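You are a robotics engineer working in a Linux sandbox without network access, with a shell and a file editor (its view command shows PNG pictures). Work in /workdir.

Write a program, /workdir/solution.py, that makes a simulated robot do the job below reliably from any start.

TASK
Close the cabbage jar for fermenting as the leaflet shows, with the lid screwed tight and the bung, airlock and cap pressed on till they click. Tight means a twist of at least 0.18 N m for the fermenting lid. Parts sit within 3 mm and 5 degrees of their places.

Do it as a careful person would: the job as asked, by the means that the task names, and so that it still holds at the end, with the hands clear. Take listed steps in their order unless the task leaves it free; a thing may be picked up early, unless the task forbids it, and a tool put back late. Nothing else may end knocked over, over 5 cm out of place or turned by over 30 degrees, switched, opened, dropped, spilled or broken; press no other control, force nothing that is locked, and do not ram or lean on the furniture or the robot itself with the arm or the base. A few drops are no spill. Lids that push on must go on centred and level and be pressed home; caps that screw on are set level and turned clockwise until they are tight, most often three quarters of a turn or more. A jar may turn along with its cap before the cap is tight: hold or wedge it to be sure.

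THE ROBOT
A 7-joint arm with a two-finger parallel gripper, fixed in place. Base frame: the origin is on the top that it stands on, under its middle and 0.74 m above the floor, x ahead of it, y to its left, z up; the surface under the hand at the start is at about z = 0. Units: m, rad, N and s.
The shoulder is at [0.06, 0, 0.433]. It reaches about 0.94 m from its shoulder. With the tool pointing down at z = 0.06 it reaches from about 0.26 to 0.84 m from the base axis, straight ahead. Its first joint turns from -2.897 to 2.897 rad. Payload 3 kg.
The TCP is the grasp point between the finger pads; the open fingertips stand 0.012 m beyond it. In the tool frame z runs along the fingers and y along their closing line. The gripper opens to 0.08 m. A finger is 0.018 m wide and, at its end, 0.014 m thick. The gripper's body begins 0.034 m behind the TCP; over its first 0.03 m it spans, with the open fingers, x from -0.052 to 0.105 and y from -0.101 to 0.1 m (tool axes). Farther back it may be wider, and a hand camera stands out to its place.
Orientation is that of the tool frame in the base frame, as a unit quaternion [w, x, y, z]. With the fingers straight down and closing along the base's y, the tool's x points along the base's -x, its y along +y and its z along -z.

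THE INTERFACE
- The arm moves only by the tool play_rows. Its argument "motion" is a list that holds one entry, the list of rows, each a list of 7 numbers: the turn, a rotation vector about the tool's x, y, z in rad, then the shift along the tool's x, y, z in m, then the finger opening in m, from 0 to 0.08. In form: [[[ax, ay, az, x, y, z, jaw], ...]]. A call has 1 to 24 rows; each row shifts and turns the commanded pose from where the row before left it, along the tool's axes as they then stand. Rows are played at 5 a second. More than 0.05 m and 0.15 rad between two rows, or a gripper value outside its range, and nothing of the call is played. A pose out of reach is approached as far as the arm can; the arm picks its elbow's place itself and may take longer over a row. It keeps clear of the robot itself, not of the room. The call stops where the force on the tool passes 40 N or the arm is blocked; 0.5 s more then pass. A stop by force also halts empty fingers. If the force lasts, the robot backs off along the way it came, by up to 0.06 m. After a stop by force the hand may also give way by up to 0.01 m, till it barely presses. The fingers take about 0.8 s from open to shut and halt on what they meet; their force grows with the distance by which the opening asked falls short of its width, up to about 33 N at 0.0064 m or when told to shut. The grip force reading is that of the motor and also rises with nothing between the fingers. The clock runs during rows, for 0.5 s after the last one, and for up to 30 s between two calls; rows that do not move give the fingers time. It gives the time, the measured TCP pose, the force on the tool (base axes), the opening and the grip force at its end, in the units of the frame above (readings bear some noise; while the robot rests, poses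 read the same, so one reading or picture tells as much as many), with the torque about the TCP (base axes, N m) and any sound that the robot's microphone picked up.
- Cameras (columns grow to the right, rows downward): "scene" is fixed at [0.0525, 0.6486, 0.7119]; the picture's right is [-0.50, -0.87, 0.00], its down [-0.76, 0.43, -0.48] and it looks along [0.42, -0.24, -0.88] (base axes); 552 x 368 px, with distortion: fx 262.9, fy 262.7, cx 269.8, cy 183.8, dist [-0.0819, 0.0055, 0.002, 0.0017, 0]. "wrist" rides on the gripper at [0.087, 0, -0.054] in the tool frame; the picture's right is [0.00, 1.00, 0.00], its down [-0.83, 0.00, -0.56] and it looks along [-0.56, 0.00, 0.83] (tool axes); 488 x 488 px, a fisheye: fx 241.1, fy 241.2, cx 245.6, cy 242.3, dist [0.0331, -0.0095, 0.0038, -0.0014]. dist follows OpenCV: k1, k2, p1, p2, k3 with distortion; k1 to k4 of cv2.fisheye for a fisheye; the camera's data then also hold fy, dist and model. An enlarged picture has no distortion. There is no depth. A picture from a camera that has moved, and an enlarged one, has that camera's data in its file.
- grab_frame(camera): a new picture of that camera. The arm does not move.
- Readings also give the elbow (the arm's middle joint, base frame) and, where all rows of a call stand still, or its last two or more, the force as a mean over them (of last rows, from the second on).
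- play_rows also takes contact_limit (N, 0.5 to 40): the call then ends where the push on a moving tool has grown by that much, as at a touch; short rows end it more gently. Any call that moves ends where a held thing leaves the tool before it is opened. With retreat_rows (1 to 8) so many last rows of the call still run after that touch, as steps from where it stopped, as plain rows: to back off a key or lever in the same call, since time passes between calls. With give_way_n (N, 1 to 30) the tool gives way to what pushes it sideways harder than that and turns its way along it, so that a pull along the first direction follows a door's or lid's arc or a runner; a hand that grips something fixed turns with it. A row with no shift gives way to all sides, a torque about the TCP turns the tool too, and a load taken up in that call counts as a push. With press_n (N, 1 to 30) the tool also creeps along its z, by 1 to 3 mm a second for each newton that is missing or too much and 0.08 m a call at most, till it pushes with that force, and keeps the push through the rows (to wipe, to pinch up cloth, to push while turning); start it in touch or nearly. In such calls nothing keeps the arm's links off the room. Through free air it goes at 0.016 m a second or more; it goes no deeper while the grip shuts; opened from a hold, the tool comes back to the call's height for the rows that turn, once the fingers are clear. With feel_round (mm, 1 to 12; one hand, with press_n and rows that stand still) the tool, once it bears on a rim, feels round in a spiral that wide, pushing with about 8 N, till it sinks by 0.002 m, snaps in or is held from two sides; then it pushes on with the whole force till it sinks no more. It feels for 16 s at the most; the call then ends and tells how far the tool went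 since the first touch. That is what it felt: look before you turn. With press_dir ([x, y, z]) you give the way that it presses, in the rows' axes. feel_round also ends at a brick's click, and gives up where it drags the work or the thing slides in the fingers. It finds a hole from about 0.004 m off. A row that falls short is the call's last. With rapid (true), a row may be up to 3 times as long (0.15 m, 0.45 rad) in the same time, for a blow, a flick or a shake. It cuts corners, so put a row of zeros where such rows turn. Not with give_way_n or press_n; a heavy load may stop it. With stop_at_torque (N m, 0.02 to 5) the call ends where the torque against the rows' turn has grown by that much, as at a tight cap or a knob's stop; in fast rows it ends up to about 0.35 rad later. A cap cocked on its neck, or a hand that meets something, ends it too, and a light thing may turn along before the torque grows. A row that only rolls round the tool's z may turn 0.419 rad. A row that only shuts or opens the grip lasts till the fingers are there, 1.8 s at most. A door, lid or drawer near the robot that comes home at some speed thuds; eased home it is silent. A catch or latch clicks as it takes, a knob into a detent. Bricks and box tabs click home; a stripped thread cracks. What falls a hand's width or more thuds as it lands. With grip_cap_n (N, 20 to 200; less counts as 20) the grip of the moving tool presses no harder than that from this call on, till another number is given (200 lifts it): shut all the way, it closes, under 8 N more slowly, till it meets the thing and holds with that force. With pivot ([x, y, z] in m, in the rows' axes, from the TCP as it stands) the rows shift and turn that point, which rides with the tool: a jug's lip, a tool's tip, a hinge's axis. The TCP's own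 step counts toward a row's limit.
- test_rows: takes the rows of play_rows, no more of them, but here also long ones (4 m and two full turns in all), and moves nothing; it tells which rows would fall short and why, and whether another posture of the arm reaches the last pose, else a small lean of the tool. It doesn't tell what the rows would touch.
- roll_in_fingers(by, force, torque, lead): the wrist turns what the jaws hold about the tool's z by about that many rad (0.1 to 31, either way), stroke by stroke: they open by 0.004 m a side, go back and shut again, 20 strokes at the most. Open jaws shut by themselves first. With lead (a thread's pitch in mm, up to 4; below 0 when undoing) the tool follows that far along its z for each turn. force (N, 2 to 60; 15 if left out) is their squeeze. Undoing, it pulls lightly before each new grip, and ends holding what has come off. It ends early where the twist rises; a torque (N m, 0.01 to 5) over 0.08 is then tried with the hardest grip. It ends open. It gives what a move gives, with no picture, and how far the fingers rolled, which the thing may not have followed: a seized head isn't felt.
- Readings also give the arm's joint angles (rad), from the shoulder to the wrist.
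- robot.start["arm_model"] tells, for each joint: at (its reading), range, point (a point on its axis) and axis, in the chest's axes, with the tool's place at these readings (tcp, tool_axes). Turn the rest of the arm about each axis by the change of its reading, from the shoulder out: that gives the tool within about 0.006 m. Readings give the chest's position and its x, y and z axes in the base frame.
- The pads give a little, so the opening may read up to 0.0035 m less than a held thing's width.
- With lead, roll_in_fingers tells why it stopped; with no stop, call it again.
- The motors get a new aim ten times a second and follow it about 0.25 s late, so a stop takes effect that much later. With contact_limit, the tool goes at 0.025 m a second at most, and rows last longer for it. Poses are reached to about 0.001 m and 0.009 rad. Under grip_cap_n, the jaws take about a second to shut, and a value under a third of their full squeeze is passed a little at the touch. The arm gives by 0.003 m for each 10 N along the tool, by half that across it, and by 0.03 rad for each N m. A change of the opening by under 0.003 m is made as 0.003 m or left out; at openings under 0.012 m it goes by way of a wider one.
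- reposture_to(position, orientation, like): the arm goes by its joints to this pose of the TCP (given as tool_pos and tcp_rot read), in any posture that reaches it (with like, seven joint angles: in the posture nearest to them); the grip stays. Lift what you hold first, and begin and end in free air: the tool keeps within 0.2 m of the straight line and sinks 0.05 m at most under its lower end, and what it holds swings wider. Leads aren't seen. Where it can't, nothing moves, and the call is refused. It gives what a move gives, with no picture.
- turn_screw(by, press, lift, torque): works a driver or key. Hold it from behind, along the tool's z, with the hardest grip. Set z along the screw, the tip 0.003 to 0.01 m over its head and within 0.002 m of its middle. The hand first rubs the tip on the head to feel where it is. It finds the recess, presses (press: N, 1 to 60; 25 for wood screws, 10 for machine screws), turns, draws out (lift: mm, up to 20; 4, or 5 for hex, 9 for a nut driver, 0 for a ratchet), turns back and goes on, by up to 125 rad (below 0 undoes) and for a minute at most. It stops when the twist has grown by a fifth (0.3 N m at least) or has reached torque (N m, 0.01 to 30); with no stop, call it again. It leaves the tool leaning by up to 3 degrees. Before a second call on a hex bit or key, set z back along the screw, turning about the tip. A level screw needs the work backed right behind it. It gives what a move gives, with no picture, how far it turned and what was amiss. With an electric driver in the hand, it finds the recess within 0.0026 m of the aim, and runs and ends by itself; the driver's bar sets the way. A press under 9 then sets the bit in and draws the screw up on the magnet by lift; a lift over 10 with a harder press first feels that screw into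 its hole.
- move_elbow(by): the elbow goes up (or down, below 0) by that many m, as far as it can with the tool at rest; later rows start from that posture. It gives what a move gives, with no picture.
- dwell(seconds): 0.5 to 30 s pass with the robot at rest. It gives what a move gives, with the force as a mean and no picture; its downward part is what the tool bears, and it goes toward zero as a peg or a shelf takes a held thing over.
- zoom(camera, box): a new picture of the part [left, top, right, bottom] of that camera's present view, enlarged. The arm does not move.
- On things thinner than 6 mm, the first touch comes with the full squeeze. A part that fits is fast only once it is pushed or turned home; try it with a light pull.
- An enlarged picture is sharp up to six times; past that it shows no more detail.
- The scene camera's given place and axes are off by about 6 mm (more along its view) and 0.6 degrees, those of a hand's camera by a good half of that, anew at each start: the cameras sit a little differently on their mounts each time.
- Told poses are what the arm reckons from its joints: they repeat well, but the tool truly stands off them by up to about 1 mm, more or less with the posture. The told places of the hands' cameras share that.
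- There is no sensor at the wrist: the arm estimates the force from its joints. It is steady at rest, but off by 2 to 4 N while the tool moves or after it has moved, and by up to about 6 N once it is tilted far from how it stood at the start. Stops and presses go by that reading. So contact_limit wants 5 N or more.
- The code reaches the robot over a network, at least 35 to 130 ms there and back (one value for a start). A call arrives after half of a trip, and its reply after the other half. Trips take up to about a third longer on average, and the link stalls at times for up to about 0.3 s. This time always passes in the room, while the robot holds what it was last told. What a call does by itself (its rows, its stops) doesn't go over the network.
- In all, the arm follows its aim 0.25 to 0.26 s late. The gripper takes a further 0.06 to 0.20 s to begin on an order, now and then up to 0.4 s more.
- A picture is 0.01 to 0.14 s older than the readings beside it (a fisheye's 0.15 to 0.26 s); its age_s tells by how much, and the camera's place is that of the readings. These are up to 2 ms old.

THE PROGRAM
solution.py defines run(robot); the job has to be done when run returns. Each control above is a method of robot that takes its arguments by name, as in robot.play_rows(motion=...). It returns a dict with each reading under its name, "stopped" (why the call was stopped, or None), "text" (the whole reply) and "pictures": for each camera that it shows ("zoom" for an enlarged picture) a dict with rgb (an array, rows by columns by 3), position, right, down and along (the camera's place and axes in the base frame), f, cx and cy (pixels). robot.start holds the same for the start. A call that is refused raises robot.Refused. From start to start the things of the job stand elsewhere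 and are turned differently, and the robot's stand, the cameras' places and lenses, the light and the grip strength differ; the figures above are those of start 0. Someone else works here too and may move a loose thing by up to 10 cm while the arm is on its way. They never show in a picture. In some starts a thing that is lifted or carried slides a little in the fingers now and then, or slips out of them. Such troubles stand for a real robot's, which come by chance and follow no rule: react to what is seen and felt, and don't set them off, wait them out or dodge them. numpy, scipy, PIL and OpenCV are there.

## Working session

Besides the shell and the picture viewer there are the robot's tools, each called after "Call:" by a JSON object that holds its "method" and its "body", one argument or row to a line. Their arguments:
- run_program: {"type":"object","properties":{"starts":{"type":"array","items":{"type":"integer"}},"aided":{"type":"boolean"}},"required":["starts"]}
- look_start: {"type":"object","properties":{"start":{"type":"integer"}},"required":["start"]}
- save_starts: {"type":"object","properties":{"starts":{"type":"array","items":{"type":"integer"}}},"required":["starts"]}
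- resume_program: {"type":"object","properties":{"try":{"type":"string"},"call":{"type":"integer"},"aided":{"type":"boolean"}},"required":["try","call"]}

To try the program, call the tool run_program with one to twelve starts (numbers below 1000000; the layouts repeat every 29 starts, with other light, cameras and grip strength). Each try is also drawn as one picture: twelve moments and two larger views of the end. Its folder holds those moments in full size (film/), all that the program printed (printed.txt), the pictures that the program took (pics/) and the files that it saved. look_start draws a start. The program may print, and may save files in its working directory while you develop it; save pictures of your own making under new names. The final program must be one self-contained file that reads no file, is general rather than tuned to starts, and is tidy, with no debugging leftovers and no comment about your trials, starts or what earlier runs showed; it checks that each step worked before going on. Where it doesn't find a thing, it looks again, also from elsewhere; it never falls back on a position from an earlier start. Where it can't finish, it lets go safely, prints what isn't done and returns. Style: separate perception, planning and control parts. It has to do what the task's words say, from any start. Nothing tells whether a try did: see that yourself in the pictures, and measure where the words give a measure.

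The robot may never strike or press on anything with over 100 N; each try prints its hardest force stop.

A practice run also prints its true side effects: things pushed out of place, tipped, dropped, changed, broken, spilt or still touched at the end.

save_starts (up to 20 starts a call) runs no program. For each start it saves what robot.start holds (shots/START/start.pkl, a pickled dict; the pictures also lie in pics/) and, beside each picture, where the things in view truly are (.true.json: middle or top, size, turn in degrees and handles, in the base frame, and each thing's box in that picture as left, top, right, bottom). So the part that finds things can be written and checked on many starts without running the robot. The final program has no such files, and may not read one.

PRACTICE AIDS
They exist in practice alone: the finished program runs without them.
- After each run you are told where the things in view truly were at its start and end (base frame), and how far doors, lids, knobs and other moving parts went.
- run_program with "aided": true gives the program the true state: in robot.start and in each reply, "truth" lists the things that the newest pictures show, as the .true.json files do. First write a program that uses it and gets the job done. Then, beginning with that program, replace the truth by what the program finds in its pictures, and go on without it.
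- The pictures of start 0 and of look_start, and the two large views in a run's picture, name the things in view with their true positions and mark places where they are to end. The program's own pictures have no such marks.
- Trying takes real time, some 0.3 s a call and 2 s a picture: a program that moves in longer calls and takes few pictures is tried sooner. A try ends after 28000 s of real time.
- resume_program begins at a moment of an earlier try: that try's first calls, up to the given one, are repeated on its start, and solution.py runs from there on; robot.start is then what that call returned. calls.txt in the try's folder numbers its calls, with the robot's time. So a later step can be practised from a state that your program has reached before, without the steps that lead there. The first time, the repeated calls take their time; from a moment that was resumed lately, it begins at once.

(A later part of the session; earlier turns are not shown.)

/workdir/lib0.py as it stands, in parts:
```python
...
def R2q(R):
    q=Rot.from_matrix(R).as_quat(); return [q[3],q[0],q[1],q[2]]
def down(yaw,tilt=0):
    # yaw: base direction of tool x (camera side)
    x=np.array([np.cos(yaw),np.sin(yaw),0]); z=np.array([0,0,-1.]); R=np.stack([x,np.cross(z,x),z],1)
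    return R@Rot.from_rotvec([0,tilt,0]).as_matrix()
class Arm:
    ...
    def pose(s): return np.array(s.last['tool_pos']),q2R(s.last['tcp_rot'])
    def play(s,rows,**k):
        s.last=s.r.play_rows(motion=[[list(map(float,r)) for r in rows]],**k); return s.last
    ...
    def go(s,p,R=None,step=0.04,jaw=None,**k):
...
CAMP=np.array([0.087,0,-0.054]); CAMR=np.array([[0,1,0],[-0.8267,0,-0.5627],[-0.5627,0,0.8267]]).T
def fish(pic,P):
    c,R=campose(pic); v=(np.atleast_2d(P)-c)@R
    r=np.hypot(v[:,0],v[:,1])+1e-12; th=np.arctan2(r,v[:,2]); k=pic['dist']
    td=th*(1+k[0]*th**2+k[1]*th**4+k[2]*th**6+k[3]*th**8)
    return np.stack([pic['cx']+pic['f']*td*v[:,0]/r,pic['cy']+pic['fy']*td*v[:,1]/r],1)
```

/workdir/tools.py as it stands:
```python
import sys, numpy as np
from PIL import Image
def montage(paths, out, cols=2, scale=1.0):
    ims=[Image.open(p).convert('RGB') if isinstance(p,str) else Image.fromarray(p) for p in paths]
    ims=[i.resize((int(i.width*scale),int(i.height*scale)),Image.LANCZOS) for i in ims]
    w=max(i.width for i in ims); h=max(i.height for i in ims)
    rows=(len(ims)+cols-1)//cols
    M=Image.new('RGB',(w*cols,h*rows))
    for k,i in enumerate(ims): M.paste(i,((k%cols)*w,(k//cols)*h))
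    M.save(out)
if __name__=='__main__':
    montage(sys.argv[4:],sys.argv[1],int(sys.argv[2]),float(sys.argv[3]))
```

View /workdir/tmp/m2.png

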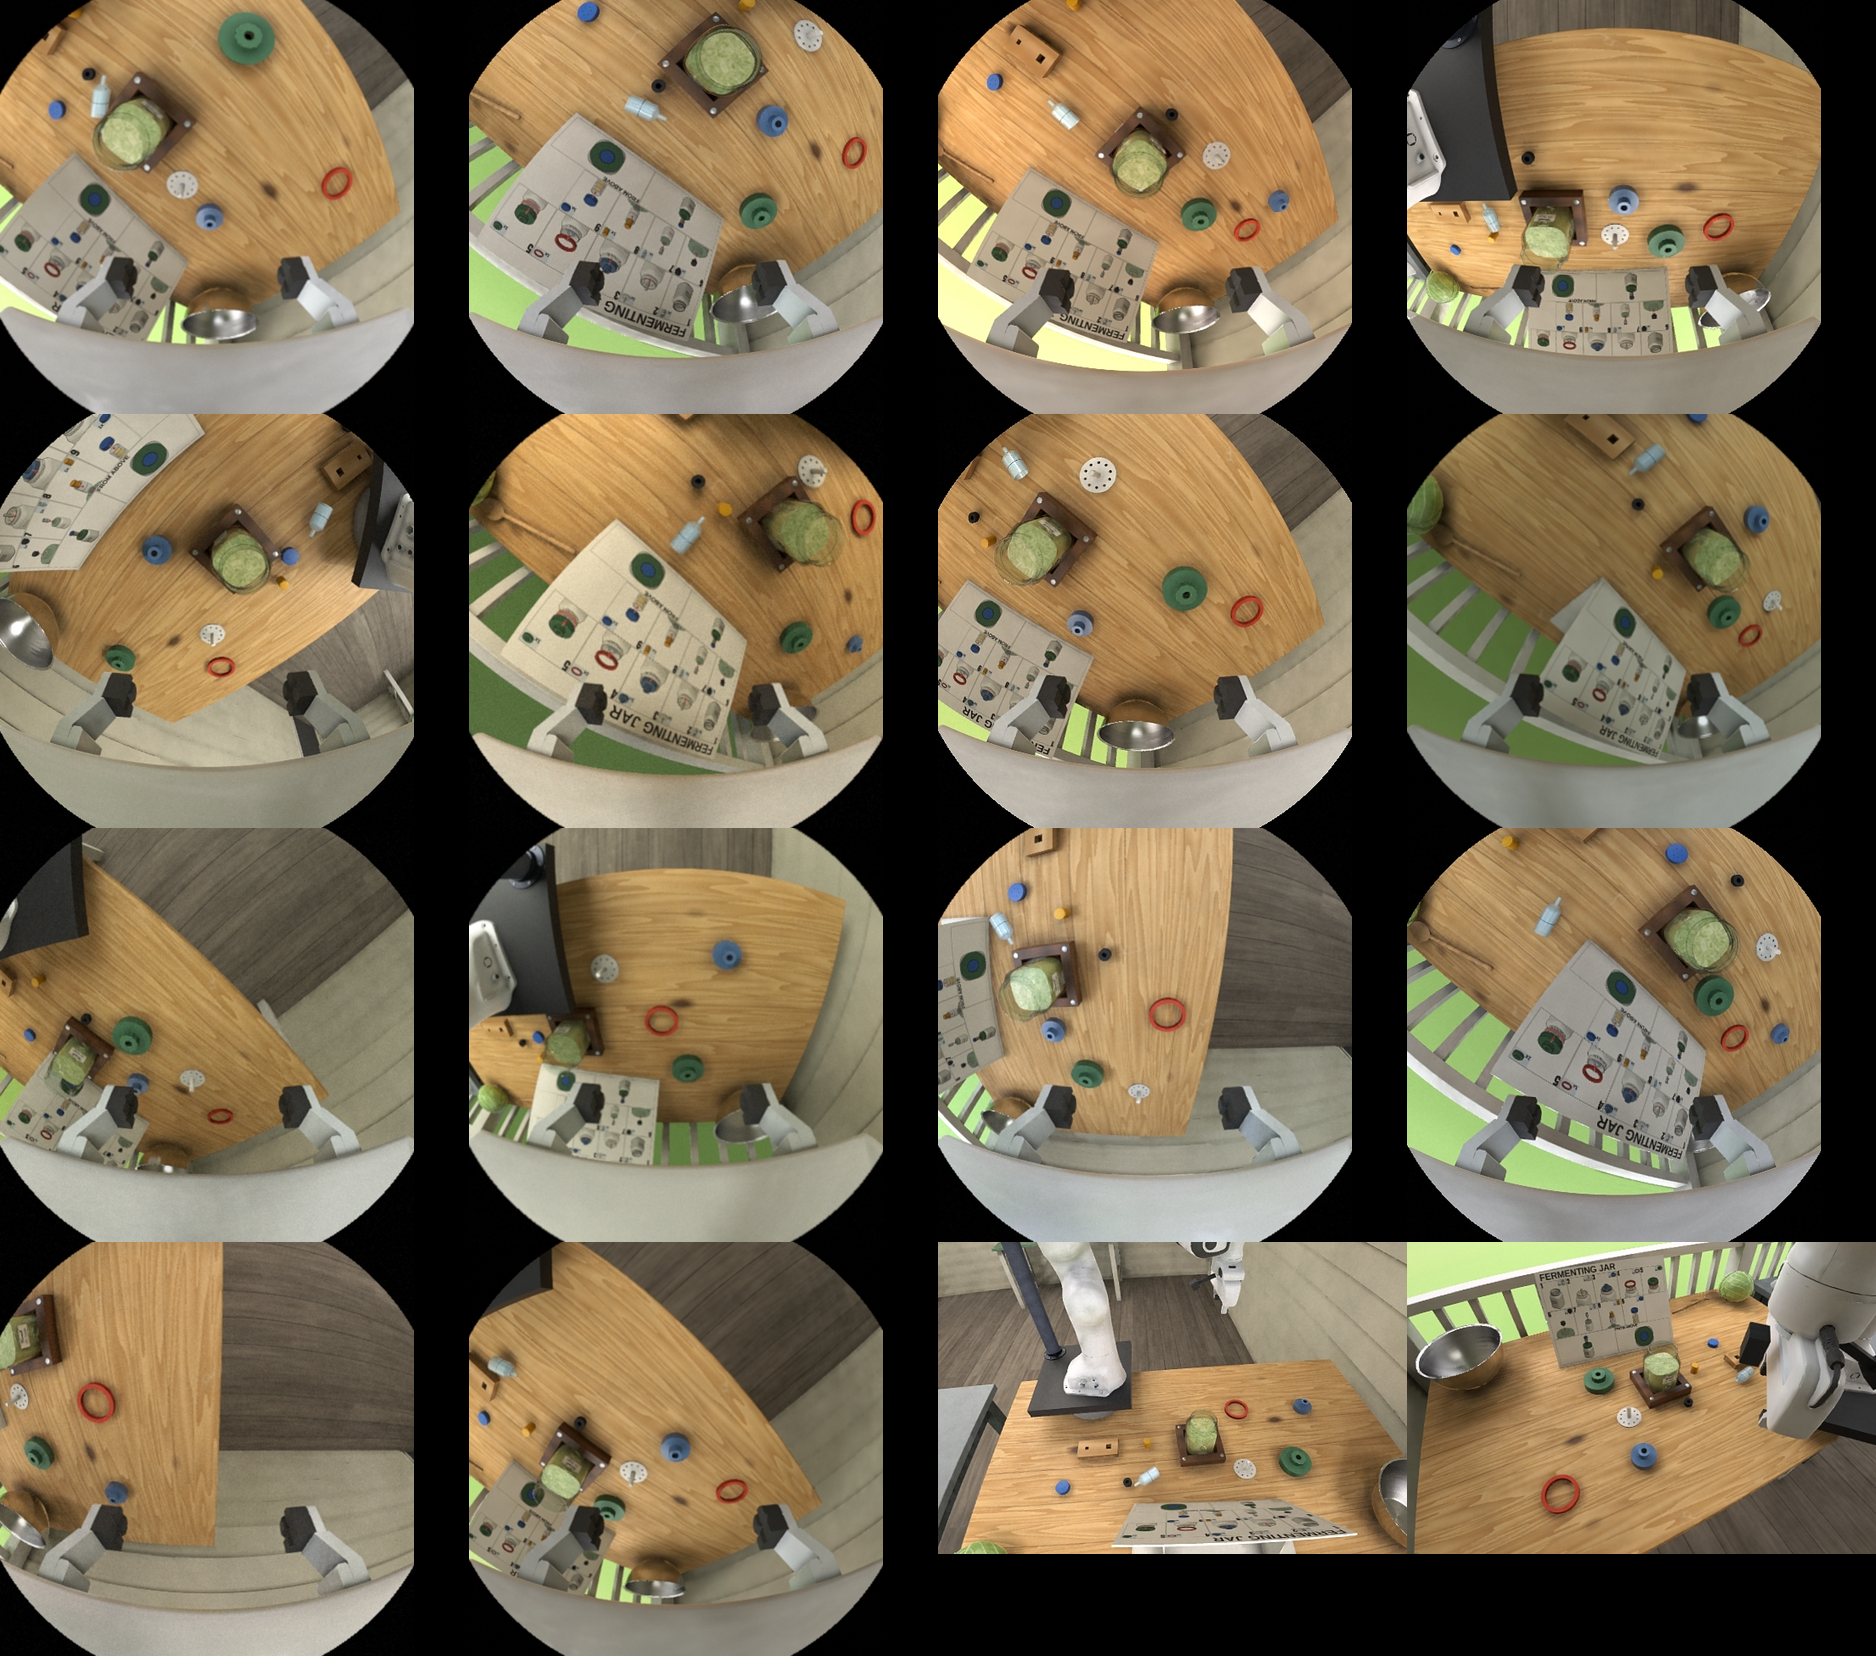

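```bash
cd /workdir; python3 - <<'EOF'
import pickle,json,numpy as np
names=['follower disc','stoneware weight','rim seal','fermenting lid','rubber bung','airlock','airlock bell','airlock cap','cabbage jar','leaflet','drying block']
for s in range(8,15):
    d=pickle.load(open(f'/workdir/shots/{s}/start.pkl','rb'))
    T={}
    for c in ('scene','wrist'):
        for t in json.load(open(f'/workdir/shots/{s}/pics/000_{c}.true.json'))['things']: T[t['name']]=t
    print(s,'start',d['tool_pos'],d['joint angles'],'jaryaw',T.get('cabbage jar',{}).get('yaw'), [n for n in T if n not in names])
    print('   '+' | '.join(f"{n.split()[-1][:4]} {T[n]['centre'][0]:.2f},{T[n]['centre'][1]:.2f} r{np.hypot(T[n]['centre'][0]-.06,T[n]['centre'][1]):.2f}"+(f" t{T[n]['tilt']}" if T[n]['tilt'] else '') if n in T else n+' ???' for n in names))
    print([t for t in d.get('truth',[])][:1], list(d))
EOF
cat > body.py <<'EOF'
def run(robot):
    a=Arm(robot); T={t['name']:t for t in robot.start['truth']}
    W=robot.start['pictures']['wrist']
    def look(P,half):
        p,R=a.pose(); c=p+R@CAMP; RR=R@CAMR
        pic=dict(W,position=c,right=RR[:,0],down=RR[:,1],along=RR[:,2])
        u=fish(pic,P)[0]; h=max(41,half/np.linalg.norm(P-c)*241)
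        r=robot.zoom(camera='wrist',box=[int(u[0]-h),int(u[1]-h),int(u[0]+h),int(u[1]+h)]); print(r['text'])
    # leaflet
    for y in (0.40,0.52,0.64):
        a.go([0.45,y,0.33],down(np.pi))
        for dy in (-0.04,0.04):
            for (x,z) in ((0.615,0.195),(0.565,0.125)):
                look(np.array([x,y+dy-0.01,z]),0.05)
    a.go([0.42,0.60,0.25],down(np.pi))
    look(np.array([0.515,0.60,0.045]),0.05)
    look(np.array([0.525,0.40,0.045]),0.06)
EOF
cat lib0.py body.py > solution.py
```

```text
8 start [0.4849, 0.0211, 0.3868] [0.023, -0.314, 0.026, 2.531, 0.01, 0.925, 0.042] jaryaw -135.0 []
   disc 0.63,0.49 r0.75 | weig 0.42,0.35 r0.50 | seal 0.76,0.45 r0.84 | lid 0.67,0.32 r0.69 | bung 0.42,0.07 r0.36 | airl 0.33,0.08 r0.28 t90 | bell 0.56,0.11 r0.52 | cap 0.21,0.18 r0.23 | jar 0.51,0.22 r0.50 | leaf 0.81,0.05 r0.75 | bloc 0.26,-0.01 r0.20
[] ['stopped', 'text', 'time', 'tool_pos', 'tcp_rot', 'wrist_force', 'torque', 'opening', 'grasp_force', 'joint angles', 'elbow', 'chest position', 'chest axes', 'pictures', 'arm_model']
9 start [0.2119, 0.4099, 0.3311] [1.196, -0.18, 0.021, 2.559, 0.005, 0.763, 1.211] jaryaw None []
   disc 0.54,0.37 r0.60 | weig 0.56,0.21 r0.54 | seal 0.73,0.45 r0.81 | lid 0.39,0.23 r0.41 | bung 0.34,0.12 r0.31 | airl 0.28,-0.28 r0.35 t90 | bell 0.23,0.02 r0.17 | cap 0.39,-0.12 r0.35 | cabbage jar ??? | leaflet ??? | drying block ???
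[] ['stopped', 'text', 'time', 'tool_pos', 'tcp_rot', 'wrist_force', 'torque', 'opening', 'grasp_force', 'joint angles', 'elbow', 'chest position', 'chest axes', 'pictures', 'arm_model']
10 start [0.0489, 0.4389, 0.3915] [1.082, -0.316, 0.501, 2.478, 0.183, 0.949, 1.454] jaryaw None []
   disc 0.09,0.27 r0.28 | weig 0.05,0.55 r0.55 | seal 0.23,0.40 r0.44 | lid 0.39,0.47 r0.58 | bung 0.30,-0.07 r0.25 | airl 0.14,-0.25 r0.27 t90 | bell 0.35,-0.00 r0.29 | cap 0.28,0.01 r0.22 | cabbage jar ??? | leaflet ??? | drying block ???
[] ['stopped', 'text', 'time', 'tool_pos', 'tcp_rot', 'wrist_force', 'torque', 'opening', 'grasp_force', 'joint angles', 'elbow', 'chest position', 'chest axes', 'pictures', 'arm_model']
11 start [0.471, 0.1166, 0.3653] [0.239, -0.274, 0.038, 2.553, 0.014, 0.862, 0.267] jaryaw -180.0 []
   disc 0.89,0.09 r0.84 | weig 0.66,-0.12 r0.61 | seal 0.62,0.16 r0.58 | lid 0.81,-0.06 r0.75 | bung 0.47,0.03 r0.41 | airl 0.39,-0.20 r0.38 t90 | bell 0.38,-0.05 r0.32 | cap 0.32,-0.15 r0.30 | jar 0.51,-0.10 r0.46 | leaflet ??? | drying block ???
[] ['stopped', 'text', 'time', 'tool_pos', 'tcp_rot', 'wrist_force', 'torque', 'opening', 'grasp_force', 'joint angles', 'elbow', 'chest position', 'chest axes', 'pictures', 'arm_model']
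12 start [0.4794, 0.0747, 0.3716] [0.143, -0.288, 0.031, 2.548, 0.012, 0.88, 0.168] jaryaw -135.0 []
   disc 0.44,0.43 r0.57 | weig 0.68,0.57 r0.84 | seal 0.69,0.41 r0.75 | lid 0.57,0.30 r0.59 | bung 0.31,0.31 r0.40 | airl 0.40,-0.05 r0.34 t90 | bell 0.23,-0.12 r0.21 | cap 0.28,0.19 r0.28 | jar 0.43,0.22 r0.43 | leaf 0.66,0.11 r0.61 | drying block ???
[] ['stopped', 'text', 'time', 'tool_pos', 'tcp_rot', 'wrist_force', 'torque', 'opening', 'grasp_force', 'joint angles', 'elbow', 'chest position', 'chest axes', 'pictures', 'arm_model']
13 start [0.4734, 0.1058, 0.3134] [0.208, -0.175, 0.044, 2.608, 0.012, 0.709, 0.241] jaryaw None []
   disc 0.49,-0.35 r0.55 | weig 0.78,-0.14 r0.73 | seal 0.53,-0.12 r0.48 | lid 0.65,-0.35 r0.69 | bung 0.13,-0.36 r0.37 | airl 0.18,-0.36 r0.38 t90 | bell 0.19,-0.24 r0.27 | cap -0.07,-0.36 r0.38 | cabbage jar ??? | leaflet ??? | drying block ???
[] ['stopped', 'text', 'time', 'tool_pos', 'tcp_rot', 'wrist_force', 'torque', 'opening', 'grasp_force', 'joint angles', 'elbow', 'chest position', 'chest axes', 'pictures', 'arm_model']
14 start [0.3073, 0.3996, 0.3248] [0.969, -0.077, 0.047, 2.463, 0.005, 0.754, 1.012] jaryaw -135.0 []
   disc 0.55,0.29 r0.57 | weig 0.47,0.39 r0.57 | seal 0.62,0.54 r0.78 | lid 0.69,0.20 r0.66 | bung 0.41,0.19 r0.40 | airl 0.26,0.03 r0.20 t90 | bell 0.41,0.05 r0.36 | cap 0.38,-0.12 r0.34 | jar 0.51,0.14 r0.47 | leaflet ??? | drying block ???
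[] ['stopped', 'text', 'time', 'tool_pos', 'tcp_rot', 'wrist_force', 'torque', 'opening', 'grasp_force', 'joint angles', 'elbow', 'chest position', 'chest axes', 'pictures', 'arm_model']
```

Call:
{"method": "run_program", "body": {
  "starts": [0],
  "aided": true
}}

```text
start 0: the program ran to its end; ended at 6 s after 18 calls; force stops 0; side effects: none; picture: runs/004_start0/film.png
truly, at the start (base frame, m): follower disc middle [0.067, 0.604, 0.025], turned 113.0 degrees; stoneware weight middle [0.248, 0.79, 0.02], turned -61.0 degrees; rim seal middle [0.034, 0.787, 0.006], turned 141.0 degrees; airlock bell middle [0.279, 0.345, 0.016], turned 39.0 degrees; fermenting lid middle [0.027, 0.479, 0.021], turned 175.0 degrees; rubber bung middle [0.198, 0.327, 0.011], turned 63.0 degrees; airlock middle [0.394, 0.377, 0.017], turned 112.0 degrees; airlock cap middle [0.408, 0.252, 0.008], turned -145.0 degrees; cabbage jar middle [0.255, 0.46, 0.079], turned -90.0 degrees; leaflet middle [0.588, 0.507, 0.133], turned -86.0 degrees
truly, at the end (base frame, m): follower disc middle [0.067, 0.604, 0.025], turned 113.0 degrees; stoneware weight middle [0.248, 0.79, 0.02], turned -61.0 degrees; rim seal middle [0.034, 0.787, 0.006], turned 141.0 degrees; airlock bell middle [0.279, 0.345, 0.016], turned 39.0 degrees; fermenting lid middle [0.027, 0.479, 0.021], turned 175.0 degrees; rubber bung middle [0.198, 0.327, 0.011], turned 63.0 degrees; airlock middle [0.394, 0.377, 0.017], turned 112.0 degrees; airlock cap middle [0.408, 0.252, 0.008], turned -145.0 degrees; leaflet middle [0.588, 0.507, 0.133], turned -86.0 degrees; cabbage jar middle [0.255, 0.46, 0.079], turned -90.0 degrees
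go [0.45 0.4  0.33] err mm [ 0.5 -0.1 -0.7] deg [-0.11  0.11 -0.11] F [-1.0, -1.9, 0.7] q [0.785, 0.157, 0.012, 2.147, -0.002, 0.84, 0.799] None
5.05 times; it has an f, cx and cy of its own
5.67 times; it has an f, cx and cy of its own
5.14 times; it has an f, cx and cy of its own
5.75 times; it has an f, cx and cy of its own
go [0.45 0.52 0.33] err mm [-0.4  0.1  0.8] deg [-0.23  0.   -0.11] F [1.1, -1.7, 1.1] q [0.871, 0.407, 0.065, 1.777, -0.035, 0.963, 0.953] None
5.06 times; it has an f, cx and cy of its own
5.68 times; it has an f, cx and cy of its own
5.16 times; it has an f, cx and cy of its own
5.76 times; it has an f, cx and cy of its own
go [0.45 0.64 0.33] err mm [-1.   0.3  0.3] deg [ 0.11 -0.23  0.34] F [-1.7, -2.1, -0.9] q [0.969, 0.745, 0.084, 1.227, -0.065, 1.169, 1.051] None
5.07 times; it has an f, cx and cy of its own
5.67 times; it has an f, cx and cy of its own
5.17 times; it has an f, cx and cy of its own
5.76 times; it has an f, cx and cy of its own
go [0.42 0.6  0.25] err mm [-0.3  0.1  0.4] deg [ 0.34 -0.23 -0.23] F [-0.2, -2.5, 1.1] q [0.96, 0.661, 0.086, 1.587, -0.068, 0.89, 1.073] None
5.83 times; it has an f, cx and cy of its own
4.17 times; it has an f, cx and cy of its own
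```

```bash
cd /workdir; python3 - <<'EOF'
import glob,numpy as np
from PIL import Image
from tools import montage
ps=sorted(glob.glob('runs/004_start0/pics/*_zoom.png'))
montage([np.array(Image.open(p).convert('RGB').rotate(180)) for p in ps],'tmp/m1.png',4,0.95)
EOF
```

```text
(no output)
```

View /workdir/tmp/m1.png

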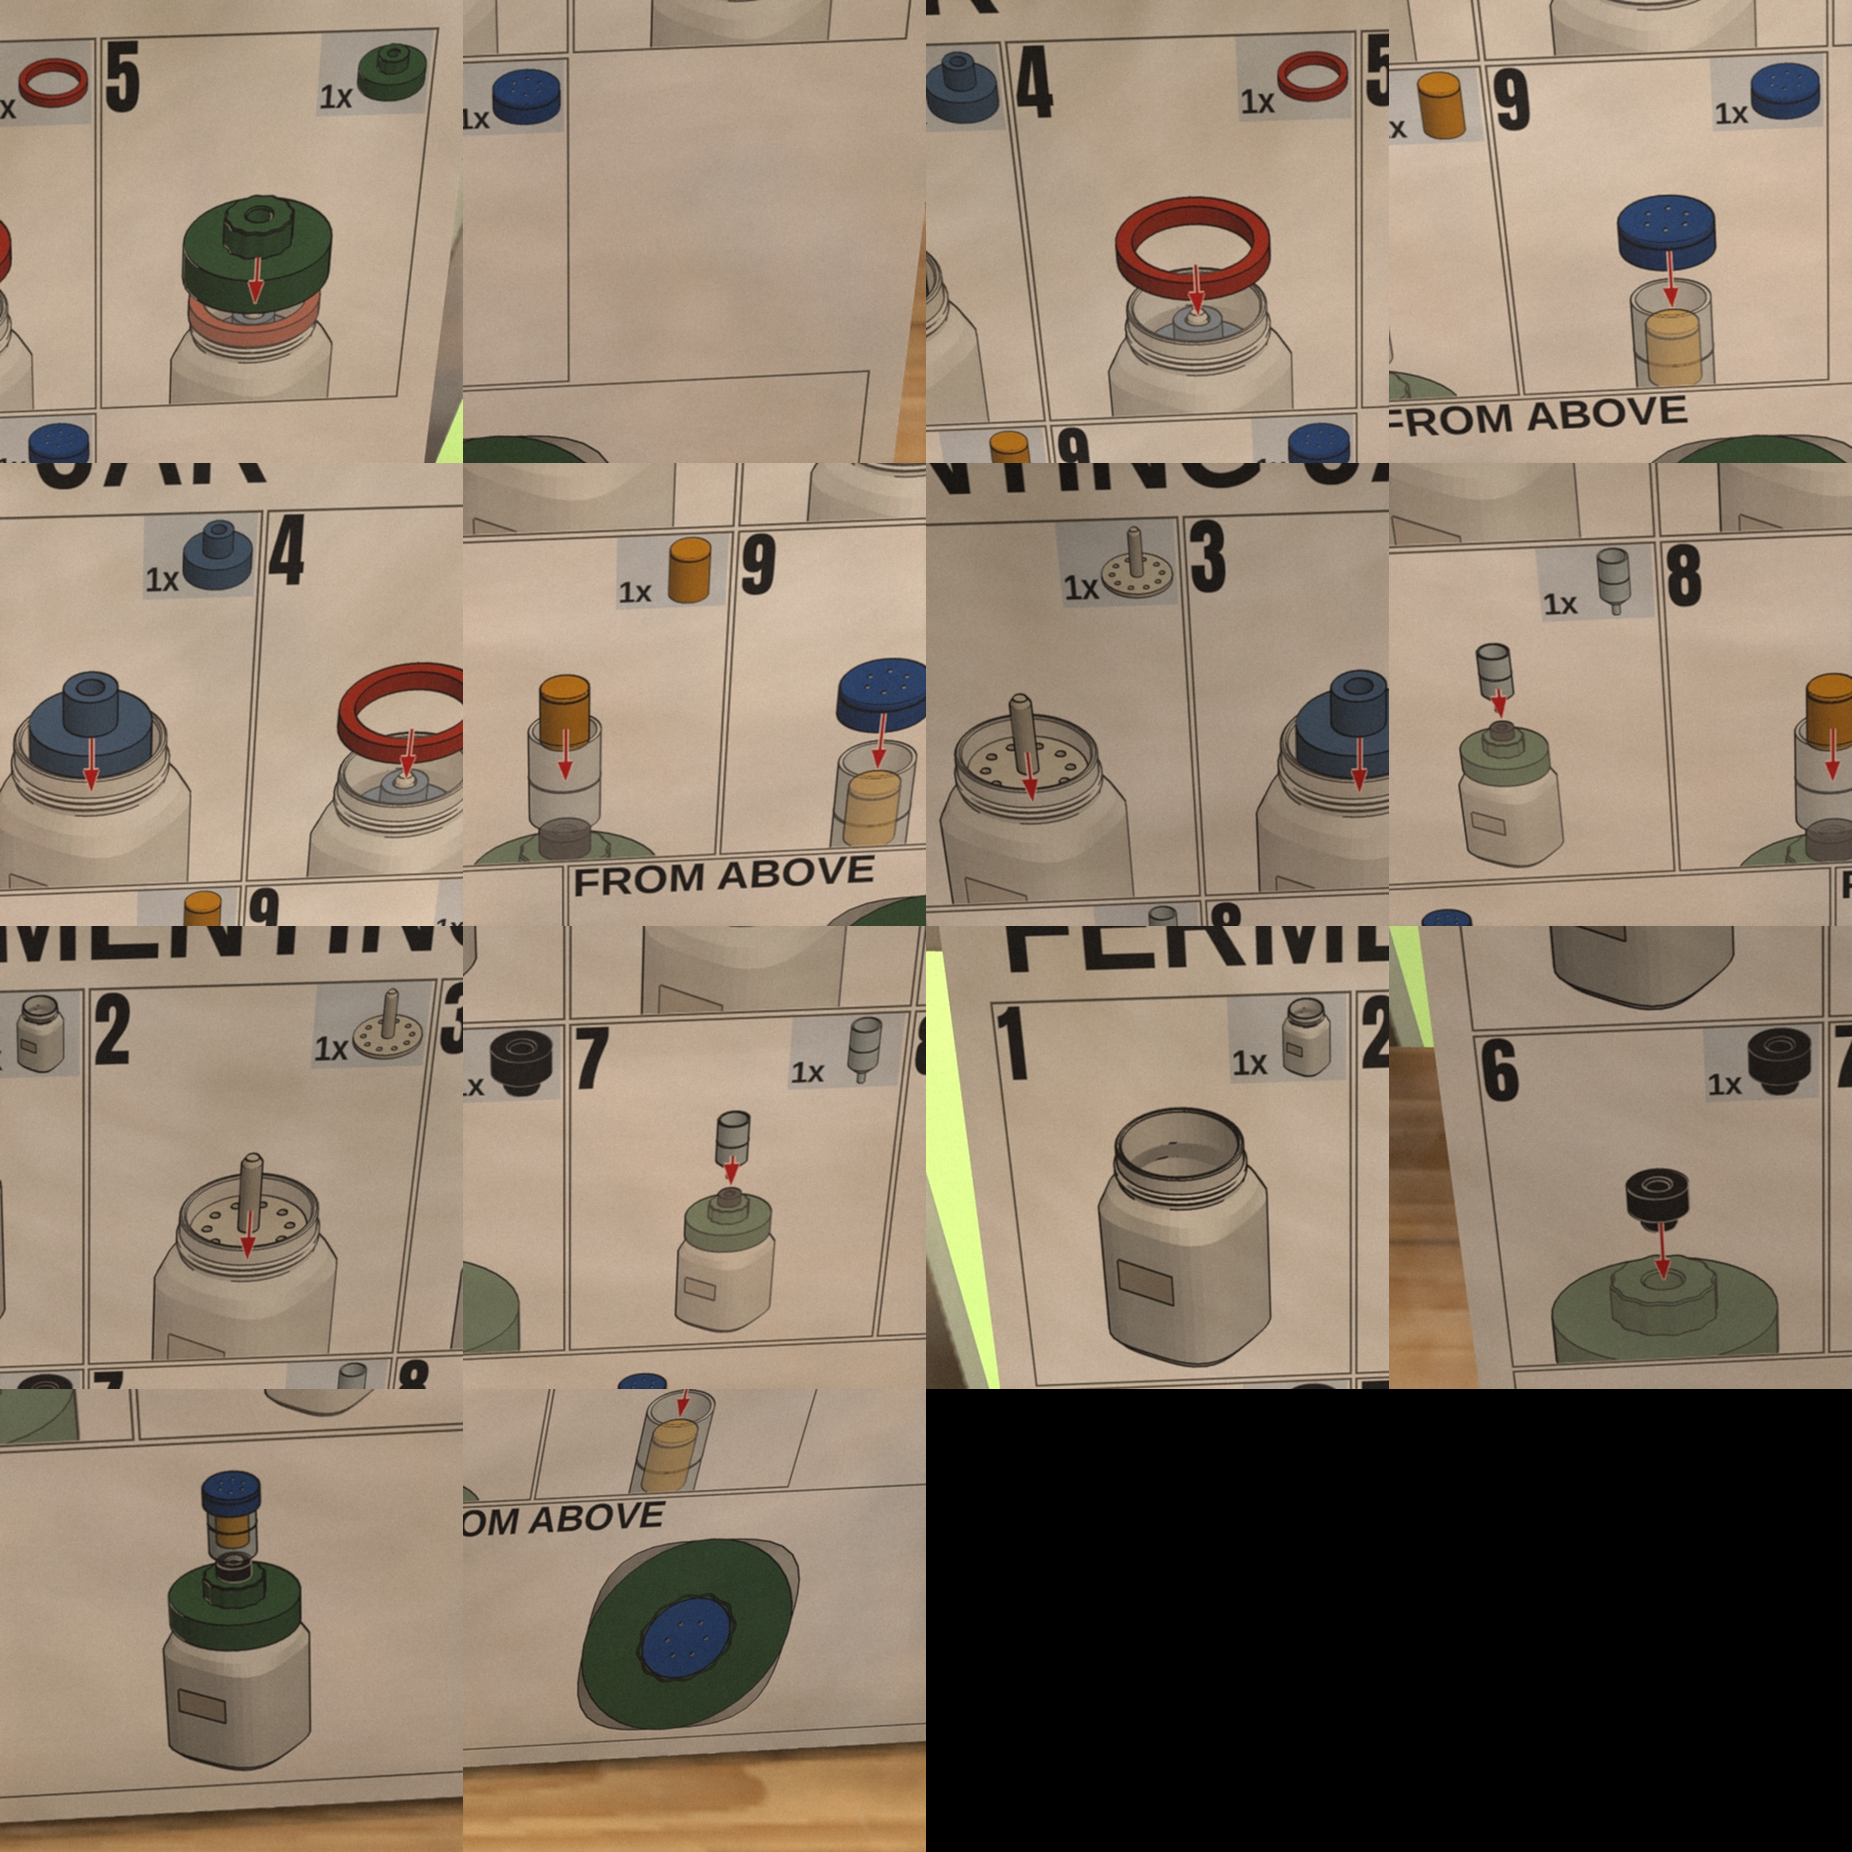

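```bash
cd /workdir; cat > body.py <<'EOF'
def run(robot):
    a=Arm(robot); T={t['name']:t for t in robot.start['truth']}
    W=robot.start['pictures']['wrist']
    def st(tag): 
        l=a.last; print(tag,l['time'],l['tool_pos'],l['tcp_rot'],l['wrist_force'],l['torque'],l['joint angles'],l['stopped'])
    st('start')
    a.play([[0,0,0,0,0,0.04,0.08]]*3); st('down .12')
    a.play([[0,0,0,0,0,0,0.08]]); st('null')
    a.play([[0,0,0,0,0,0,0.08]]*3); st('null3')
    for i in range(4): a.play([[0,0,0,0.0003,0,0,0.08]]); st('+x .3')
    for i in range(4): a.play([[0,0,0,-0.0003,0,0,0.08]]); st('-x .3')
    for i in range(3): a.play([[0,0,0,0,0.0005,0,0.08]]); st('+y .5')
    for i in range(3): a.play([[0,0,0,0,-0.0005,0,0.08]]); st('-y .5')
    for i in range(3): a.play([[0.003,0,0,0,0,0,0.08]]); st('+rx')
    for i in range(3): a.play([[-0.003,0,0,0,0,0,0.08]]); st('-rx')
    a.play([[0,0,0.14,0.045,0,0,0.08]]*1); st('turn+shift')
    a.play([[0,0,-0.14,0,0,0,0.08],[0,0,0,-0.045,0,0,0.08]]); st('back')
    r=robot.test_rows(motion=[[[0,0,0,0.3,0.5,0.2,0.08]]]); print(r)
    r=robot.test_rows(motion=[[[0,0,0,0.1,0.0,0.0,0.08]]]); print(r)
    r=robot.test_rows(motion=[[[0,0,0,0.2,-0.39,0.0,0.08],[0,0,0,0,0,0.26,0.08]]]); print(r['text'])
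    r=robot.reposture_to(position=[0.35,0.1,0.35],orientation=R2q(down(0.3))); a.last=r; print(r['text'])
    r=robot.reposture_to(position=[0.35,0.1,0.35],orientation=R2q(down(0.3)),like=[-0.6,-0.5,0.8,2.6,0.3,0.8,-2.8]); a.last=r; print(r['text'])
    a.play([[0,0,0,0,0,0.02,0.08]]*3); st('down')
    a.play([[0,0,0,0,0,0.02,0.08]]*3); st('down')
    r=robot.grab_frame(camera='wrist'); print(r['text'],list(r))
    robot.grab_frame(camera='scene')
    robot.zoom(camera='scene',box=[280,20,480,200])
    robot.zoom(camera='scene',box=[380,130,552,330])
EOF
cat lib0.py body.py > solution.py
```

```text
(no output)
```

Call:
{"method": "run_program", "body": {
  "starts": [0],
  "aided": true
}}

```text
start 0: the program ran to its end; ended at 31 s after 36 calls; force stops 0; side effects: none; picture: runs/005_start0/film.png
truly, at the start (base frame, m): follower disc middle [0.067, 0.604, 0.025], turned 113.0 degrees; stoneware weight middle [0.248, 0.79, 0.02], turned -61.0 degrees; rim seal middle [0.034, 0.787, 0.006], turned 141.0 degrees; airlock bell middle [0.279, 0.345, 0.016], turned 39.0 degrees; fermenting lid middle [0.027, 0.479, 0.021], turned 175.0 degrees; rubber bung middle [0.198, 0.327, 0.011], turned 63.0 degrees; airlock middle [0.394, 0.377, 0.017], turned 112.0 degrees; airlock cap middle [0.408, 0.252, 0.008], turned -145.0 degrees; cabbage jar middle [0.255, 0.46, 0.079], turned -90.0 degrees; leaflet middle [0.588, 0.507, 0.133], turned -86.0 degrees
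truly, at the end (base frame, m): follower disc middle [0.067, 0.604, 0.025], turned 113.0 degrees; stoneware weight middle [0.248, 0.79, 0.02], turned -61.0 degrees; rim seal middle [0.034, 0.787, 0.006], turned 141.0 degrees; airlock bell middle [0.279, 0.345, 0.016], turned 39.0 degrees; fermenting lid middle [0.027, 0.479, 0.021], turned 175.0 degrees; rubber bung middle [0.198, 0.327, 0.011], turned 63.0 degrees; airlock middle [0.394, 0.377, 0.017], turned 112.0 degrees; airlock cap middle [0.408, 0.252, 0.008], turned -145.0 degrees; drying block middle [0.24, 0.13, 0.011], turned -90.0 degrees; green cabbage middle [0.59, -0.12, 0.068], turned -90.0 degrees; kraut spoon middle [0.63, 0.06, 0.008], turned -78.0 degrees; cabbage jar middle [0.255, 0.46, 0.079], turned -90.0 degrees
 'size': [0.086, 0.086, 0.011], 'yaw': 141.0, 'tilt': 0, 'foot_top_z': [0.0, 0.011]}, {'name': 'airlock bell', 'centre': [0.279, 0.345, 0.016], 'size': [0.023, 0.023, 0.031], 'yaw': 39.0, 'tilt': 0, 'foot_top_z': [0.0, 0.031]}, {'name': 'fermenting lid', 'centre': [0.027, 0.479, 0.021], 'size': [0.095, 0.095, 0.042], 'yaw': 175.0, 'tilt': 0, 'foot_top_z': [0.0, 0.042]}, {'name': 'rubber bung', 'centre': [0.198, 0.327, 0.011], 'size': [0.025, 0.025, 0.021], 'yaw': 63.0, 'tilt': 0, 'foot_top_z': [0.0, 0.021]}, {'name': 'airlock', 'centre': [0.394, 0.377, 0.017], 'size': [0.034, 0.034, 0.079], 'yaw': 112.0, 'tilt': 90, 'foot_top_z': [0.0, 0.034]}, {'name': 'airlock cap', 'centre': [0.408, 0.252, 0.008], 'size': [0.04, 0.04, 0.015], 'yaw': -145.0, 'tilt': 0, 'foot_top_z': [0.0, 0.015]}, {'name': 'cabbage jar', 'centre': [0.255, 0.46, 0.079], 'size': [0.094, 0.094, 0.138], 'yaw': -90.0, 'tilt': 0, 'foot_top_z': [0.01, 0.148]}, {'name': 'leaflet', 'centre': [0.588, 0.507, 0.133], 'size': [0.42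, 0.193, 0.265], 'yaw': -86.0, 'tilt': 0, 'foot_top_z': [0.0, 0.265]}, {'name': 'drying block', 'centre': [0.24, 0.13, 0.011], 'size': [0.13, 0.06, 0.022], 'yaw': -90.0, 'tilt': 0, 'foot_top_z': [0.0, 0.022]}], 'pictures': {}}
would fall short: row 1, 2 (row 1: the arm would meet the robot's body; short by 0.189 m and 0.0 rad; no clear posture reaches the last pose from here)
time: 25.4
tool_pos: [0.3498, 0.1002, 0.3501]
tcp_rot: [-0.001, 0.989, 0.149, 0.003]
wrist_force: [1.0, -1.5, 2.7]
torque: [0.13, 0.23, 0.16]
opening: 0.08
grasp_force: 0.0
joint angles: [1.522, -1.489, -1.115, 2.806, -1.119, 1.635, -2.218]
elbow: [0.1188, -0.315, 0.495]
chest position: [0.0001, 0.0001, 0.433]
chest axes: [[1.0, 0.0, 0.0], [0.0, 1.0, 0.0], [0.0, 0.0, 1.0]]
time: 28.6
tool_pos: [0.3496, 0.0999, 0.3499]
tcp_rot: [0.002, 0.989, 0.148, -0.001]
wrist_force: [-0.1, 0.9, 2.1]
torque: [-0.12, 0.08, 0.2]
opening: 0.08
grasp_force: 0.1
joint angles: [0.021, -0.709, 0.349, 2.909, 0.278, 0.93, -3.316]
elbow: [-0.087, 0.0251, 0.7231]
chest position: [0.0001, 0.0001, 0.433]
chest axes: [[1.0, 0.0, 0.0], [0.0, 1.0, 0.0], [0.0, 0.0, 1.0]]
down 29.8 [0.3498, 0.1003, 0.2901] [0.002, 0.989, 0.148, -0.001] [-0.2, -1.3, 1.2] [0.02, 0.12, 0.13] [0.035, -0.536, 0.375, 2.981, 0.293, 0.689, -3.307] None
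down 31.0 [0.3503, 0.1, 0.2298] [0.002, 0.989, 0.148, -0.002] [-0.5, -1.9, 3.2] [0.22, 0.08, 0.17] [-0.014, -0.288, 0.44, 3.009, 0.297, 0.415, -3.3] None
taken ['stopped', 'text', 'taken', 'truth', 'pictures']
```

```bash
cd /workdir; d=$(ls -d runs/* | tail -1); cut -c1-700 $d/printed.txt | head -42; ls $d/pics;  python3 tools.py tmp/m1.png 2 1.3 $(ls $d/pics/*.png | tail -4)
```

```text
start 0.0 [0.3823, 0.3907, 0.3962] [0.0, 0.001, 1.0, 0.0] [0.0, 0.0, 0.0] [0.0, 0.0, 0.0] [0.836, -0.082, 0.044, 2.26, 0.003, 0.963, 0.88] None
down .12 1.1 [0.382, 0.3913, 0.2759] [0.0, 0.001, 1.0, 0.0] [-0.4, -2.2, 1.1] [0.13, 0.12, -0.11] [0.824, 0.119, 0.058, 2.367, -0.012, 0.656, 0.892] None
null 1.9 [0.3819, 0.391, 0.2762] [0.0, 0.001, 1.0, 0.0] [-0.4, -2.1, 0.9] [0.12, 0.12, -0.12] [0.824, 0.117, 0.058, 2.368, -0.012, 0.656, 0.892] None
null3 3.1 [0.3819, 0.391, 0.2762] [0.0, 0.001, 1.0, 0.0] [-0.5, -2.0, 0.9] [0.11, 0.12, -0.12] [0.824, 0.117, 0.058, 2.368, -0.012, 0.656, 0.892] None
+x .3 3.9 [0.3819, 0.391, 0.2762] [0.0, 0.001, 1.0, 0.0] [-0.5, -2.0, 0.9] [0.11, 0.11, -0.12] [0.824, 0.117, 0.058, 2.368, -0.012, 0.656, 0.892] None
+x .3 4.7 [0.3819, 0.391, 0.2762] [0.0, 0.001, 1.0, 0.0] [-0.5, -2.0, 0.7] [0.11, 0.11, -0.12] [0.824, 0.117, 0.058, 2.368, -0.012, 0.656, 0.892] None
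+x .3 5.4 [0.3819, 0.391, 0.2762] [0.0, 0.001, 1.0, 0.0] [-0.5, -2.0, 0.9] [0.11, 0.11, -0.12] [0.824, 0.117, 0.058, 2.368, -0.012, 0.656, 0.892] None
+x .3 6.2 [0.3807, 0.3908, 0.2763] [0.0, 0.001, 1.0, 0.0] [0.1, -1.3, -0.2] [0.01, 0.18, -0.11] [0.824, 0.115, 0.059, 2.372, -0.012, 0.654, 0.894] None
-x .3 7.0 [0.3811, 0.3907, 0.2761] [0.0, 0.001, 1.0, 0.0] [0.1, -1.6, -0.3] [0.03, 0.16, -0.1] [0.824, 0.115, 0.059, 2.37, -0.012, 0.656, 0.894] None
-x .3 7.8 [0.3811, 0.3907, 0.2761] [0.0, 0.001, 1.0, 0.0] [0.1, -1.7, -0.3] [0.03, 0.16, -0.1] [0.824, 0.115, 0.059, 2.37, -0.012, 0.656, 0.894] None
-x .3 8.5 [0.3823, 0.3909, 0.276] [0.0, 0.001, 1.0, -0.001] [-0.9, -0.5, 0.4] [-0.09, 0.04, -0.04] [0.822, 0.119, 0.058, 2.367, -0.012, 0.656, 0.892] None
-x .3 9.3 [0.3819, 0.391, 0.2762] [0.0, 0.001, 1.0, 0.0] [-0.6, -0.4, 0.4] [-0.09, 0.08, -0.02] [0.824, 0.117, 0.059, 2.368, -0.012, 0.656, 0.892] None
+y .5 10.1 [0.3819, 0.391, 0.2762] [0.0, 0.001, 1.0, 0.0] [-0.6, -0.4, 0.5] [-0.09, 0.08, -0.01] [0.824, 0.119, 0.059, 2.368, -0.012, 0.656, 0.892] None
+y .5 10.8 [0.3825, 0.3922, 0.2762] [0.0, 0.001, 1.0, -0.001] [-0.6, -0.6, 0.1] [-0.05, 0.05, -0.01] [0.824, 0.12, 0.059, 2.365, -0.012, 0.658, 0.894] None
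+y .5 11.6 [0.3825, 0.3922, 0.2762] [0.0, 0.001, 1.0, 0.0] [-0.5, -0.4, 0.1] [-0.07, 0.06, -0.01] [0.824, 0.12, 0.059, 2.365, -0.012, 0.658, 0.894] None
-y .5 12.4 [0.3825, 0.3922, 0.2762] [0.0, 0.001, 1.0, 0.0] [-0.5, -0.4, 0.2] [-0.07, 0.06, -0.01] [0.824, 0.12, 0.059, 2.365, -0.012, 0.658, 0.894] None
-y .5 13.2 [0.3819, 0.3911, 0.2761] [0.0, 0.001, 1.0, 0.0] [0.3, -0.1, 1.0] [-0.04, 0.17, 0.03] [0.824, 0.117, 0.059, 2.368, -0.012, 0.656, 0.894] None
-y .5 13.9 [0.3819, 0.3912, 0.2761] [0.0, 0.001, 1.0, 0.0] [0.2, 0.0, 1.0] [-0.04, 0.16, 0.03] [0.824, 0.119, 0.059, 2.368, -0.012, 0.656, 0.894] None
+rx 14.8 [0.3819, 0.3911, 0.2761] [0.0, 0.001, 1.0, 0.0] [0.3, -0.1, 1.0] [-0.03, 0.17, 0.03] [0.824, 0.119, 0.059, 2.368, -0.012, 0.656, 0.894] None
+rx 15.5 [0.3819, 0.3911, 0.2761] [0.0, 0.001, 1.0, 0.0] [0.3, 0.0, 1.0] [-0.04, 0.17, 0.02] [0.824, 0.119, 0.059, 2.368, -0.012, 0.656, 0.894] None
+rx 16.3 [0.3828, 0.3909, 0.2761] [-0.003, 0.001, 1.0, -0.004] [0.3, -0.9, 1.7] [0.05, 0.21, -0.01] [0.822, 0.122, 0.058, 2.36, -0.014, 0.67, 0.894] None
-rx 17.1 [0.3828, 0.3909, 0.2762] [-0.002, 0.001, 1.0, -0.004] [0.5, -0.7, 1.6] [0.03, 0.23, -0.02] [0.822, 0.122, 0.058, 2.36, -0.014, 0.668, 0.894] None
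-rx 17.8 [0.3828, 0.3909, 0.2762] [0.0, 0.001, 1.0, 0.0] [0.6, -0.5, 2.1] [-0.05, 0.27, 0.01] [0.822, 0.119, 0.058, 2.368, -0.012, 0.656, 0.89] None
-rx 18.6 [0.3828, 0.3909, 0.2762] [0.0, 0.001, 1.0, 0.0] [0.4, -0.5, 2.1] [-0.05, 0.26, 0.01] [0.822, 0.119, 0.058, 2.367, -0.012, 0.656, 0.89] None
turn+shift 19.4 [0.337, 0.3905, 0.2762] [0.001, 0.072, 0.997, 0.0] [1.5, -0.5, 0.7] [0.14, 0.19, 0.01] [0.866, 0.047, 0.089, 2.464, -0.009, 0.63, 1.107] None
back 20.3 [0.3828, 0.3907, 0.276] [-0.001, 0.0, 1.0, 0.0] [-2.1, -1.0, 1.9] [0.17, -0.11, 0.23] [0.815, 0.12, 0.065, 2.365, -0.01, 0.658, 0.888] None
{'stopped': None, 'text': 'would fall short: row 1 (row 1: the arm is stretched; short by 0.119 m and 0.0 rad; no clear posture reaches the last pose from here)', 'would fall short': 'row 1 (row 1: the arm is stretched; short by 0.119 m and 0.0 rad; no clear posture reaches the last pose from here)', 'truth': [{'name': 'follower disc', 'centre': [0.067, 0.604, 0.025], 'size': [0.068, 0.068, 0.049], 'yaw': 113.0, 'tilt': 0, 'foot_top_z': [0.0, 0.049]}, {'name': 'stoneware weight', 'centre': [0.248, 0.79, 0.02], 'size': [0.064, 0.064, 0.04], 'yaw': -61.0, 'tilt': 0, 'foot_top_z': [0.0, 0.04]}, {'name': 'rim seal', 'centre': [0.034, 0.787, 0.006], 'size': [0.086, 0.086, 0.011], 'yaw': 141.0, 't
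{'stopped': None, 'text': 'every row is in reach', 'every row is in reach': '', 'truth': [{'name': 'follower disc', 'centre': [0.067, 0.604, 0.025], 'size': [0.068, 0.068, 0.049], 'yaw': 113.0, 'tilt': 0, 'foot_top_z': [0.0, 0.049]}, {'name': 'stoneware weight', 'centre': [0.248, 0.79, 0.02], 'size': [0.064, 0.064, 0.04], 'yaw': -61.0, 'tilt': 0, 'foot_top_z': [0.0, 0.04]}, {'name': 'rim seal', 'centre': [0.034, 0.787, 0.006], 'size': [0.086, 0.086, 0.011], 'yaw': 141.0, 'tilt': 0, 'foot_top_z': [0.0, 0.011]}, {'name': 'airlock bell', 'centre': [0.279, 0.345, 0.016], 'size': [0.023, 0.023, 0.031], 'yaw': 39.0, 'tilt': 0, 'foot_top_z': [0.0, 0.031]}, {'name': 'fermenting lid', 'centre': [0.02
would fall short: row 1, 2 (row 1: the arm would meet the robot's body; short by 0.189 m and 0.0 rad; no clear posture reaches the last pose from here)
time: 25.4
tool_pos: [0.3498, 0.1002, 0.3501]
tcp_rot: [-0.001, 0.989, 0.149, 0.003]
wrist_force: [1.0, -1.5, 2.7]
torque: [0.13, 0.23, 0.16]
opening: 0.08
grasp_force: 0.0
joint angles: [1.522, -1.489, -1.115, 2.806, -1.119, 1.635, -2.218]
elbow: [0.1188, -0.315, 0.495]
chest position: [0.0001, 0.0001, 0.433]
chest axes: [[1.0, 0.0, 0.0], [0.0, 1.0, 0.0], [0.0, 0.0, 1.0]]
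time: 28.6
tool_pos: [0.3496, 0.0999, 0.3499]
000_scene.json
000_scene.png
000_wrist.json
000_wrist.png
038_wrist.json
038_wrist.png
039_scene.json
039_scene.png
040_zoom.json
040_zoom.png
041_zoom.json
041_zoom.png
```

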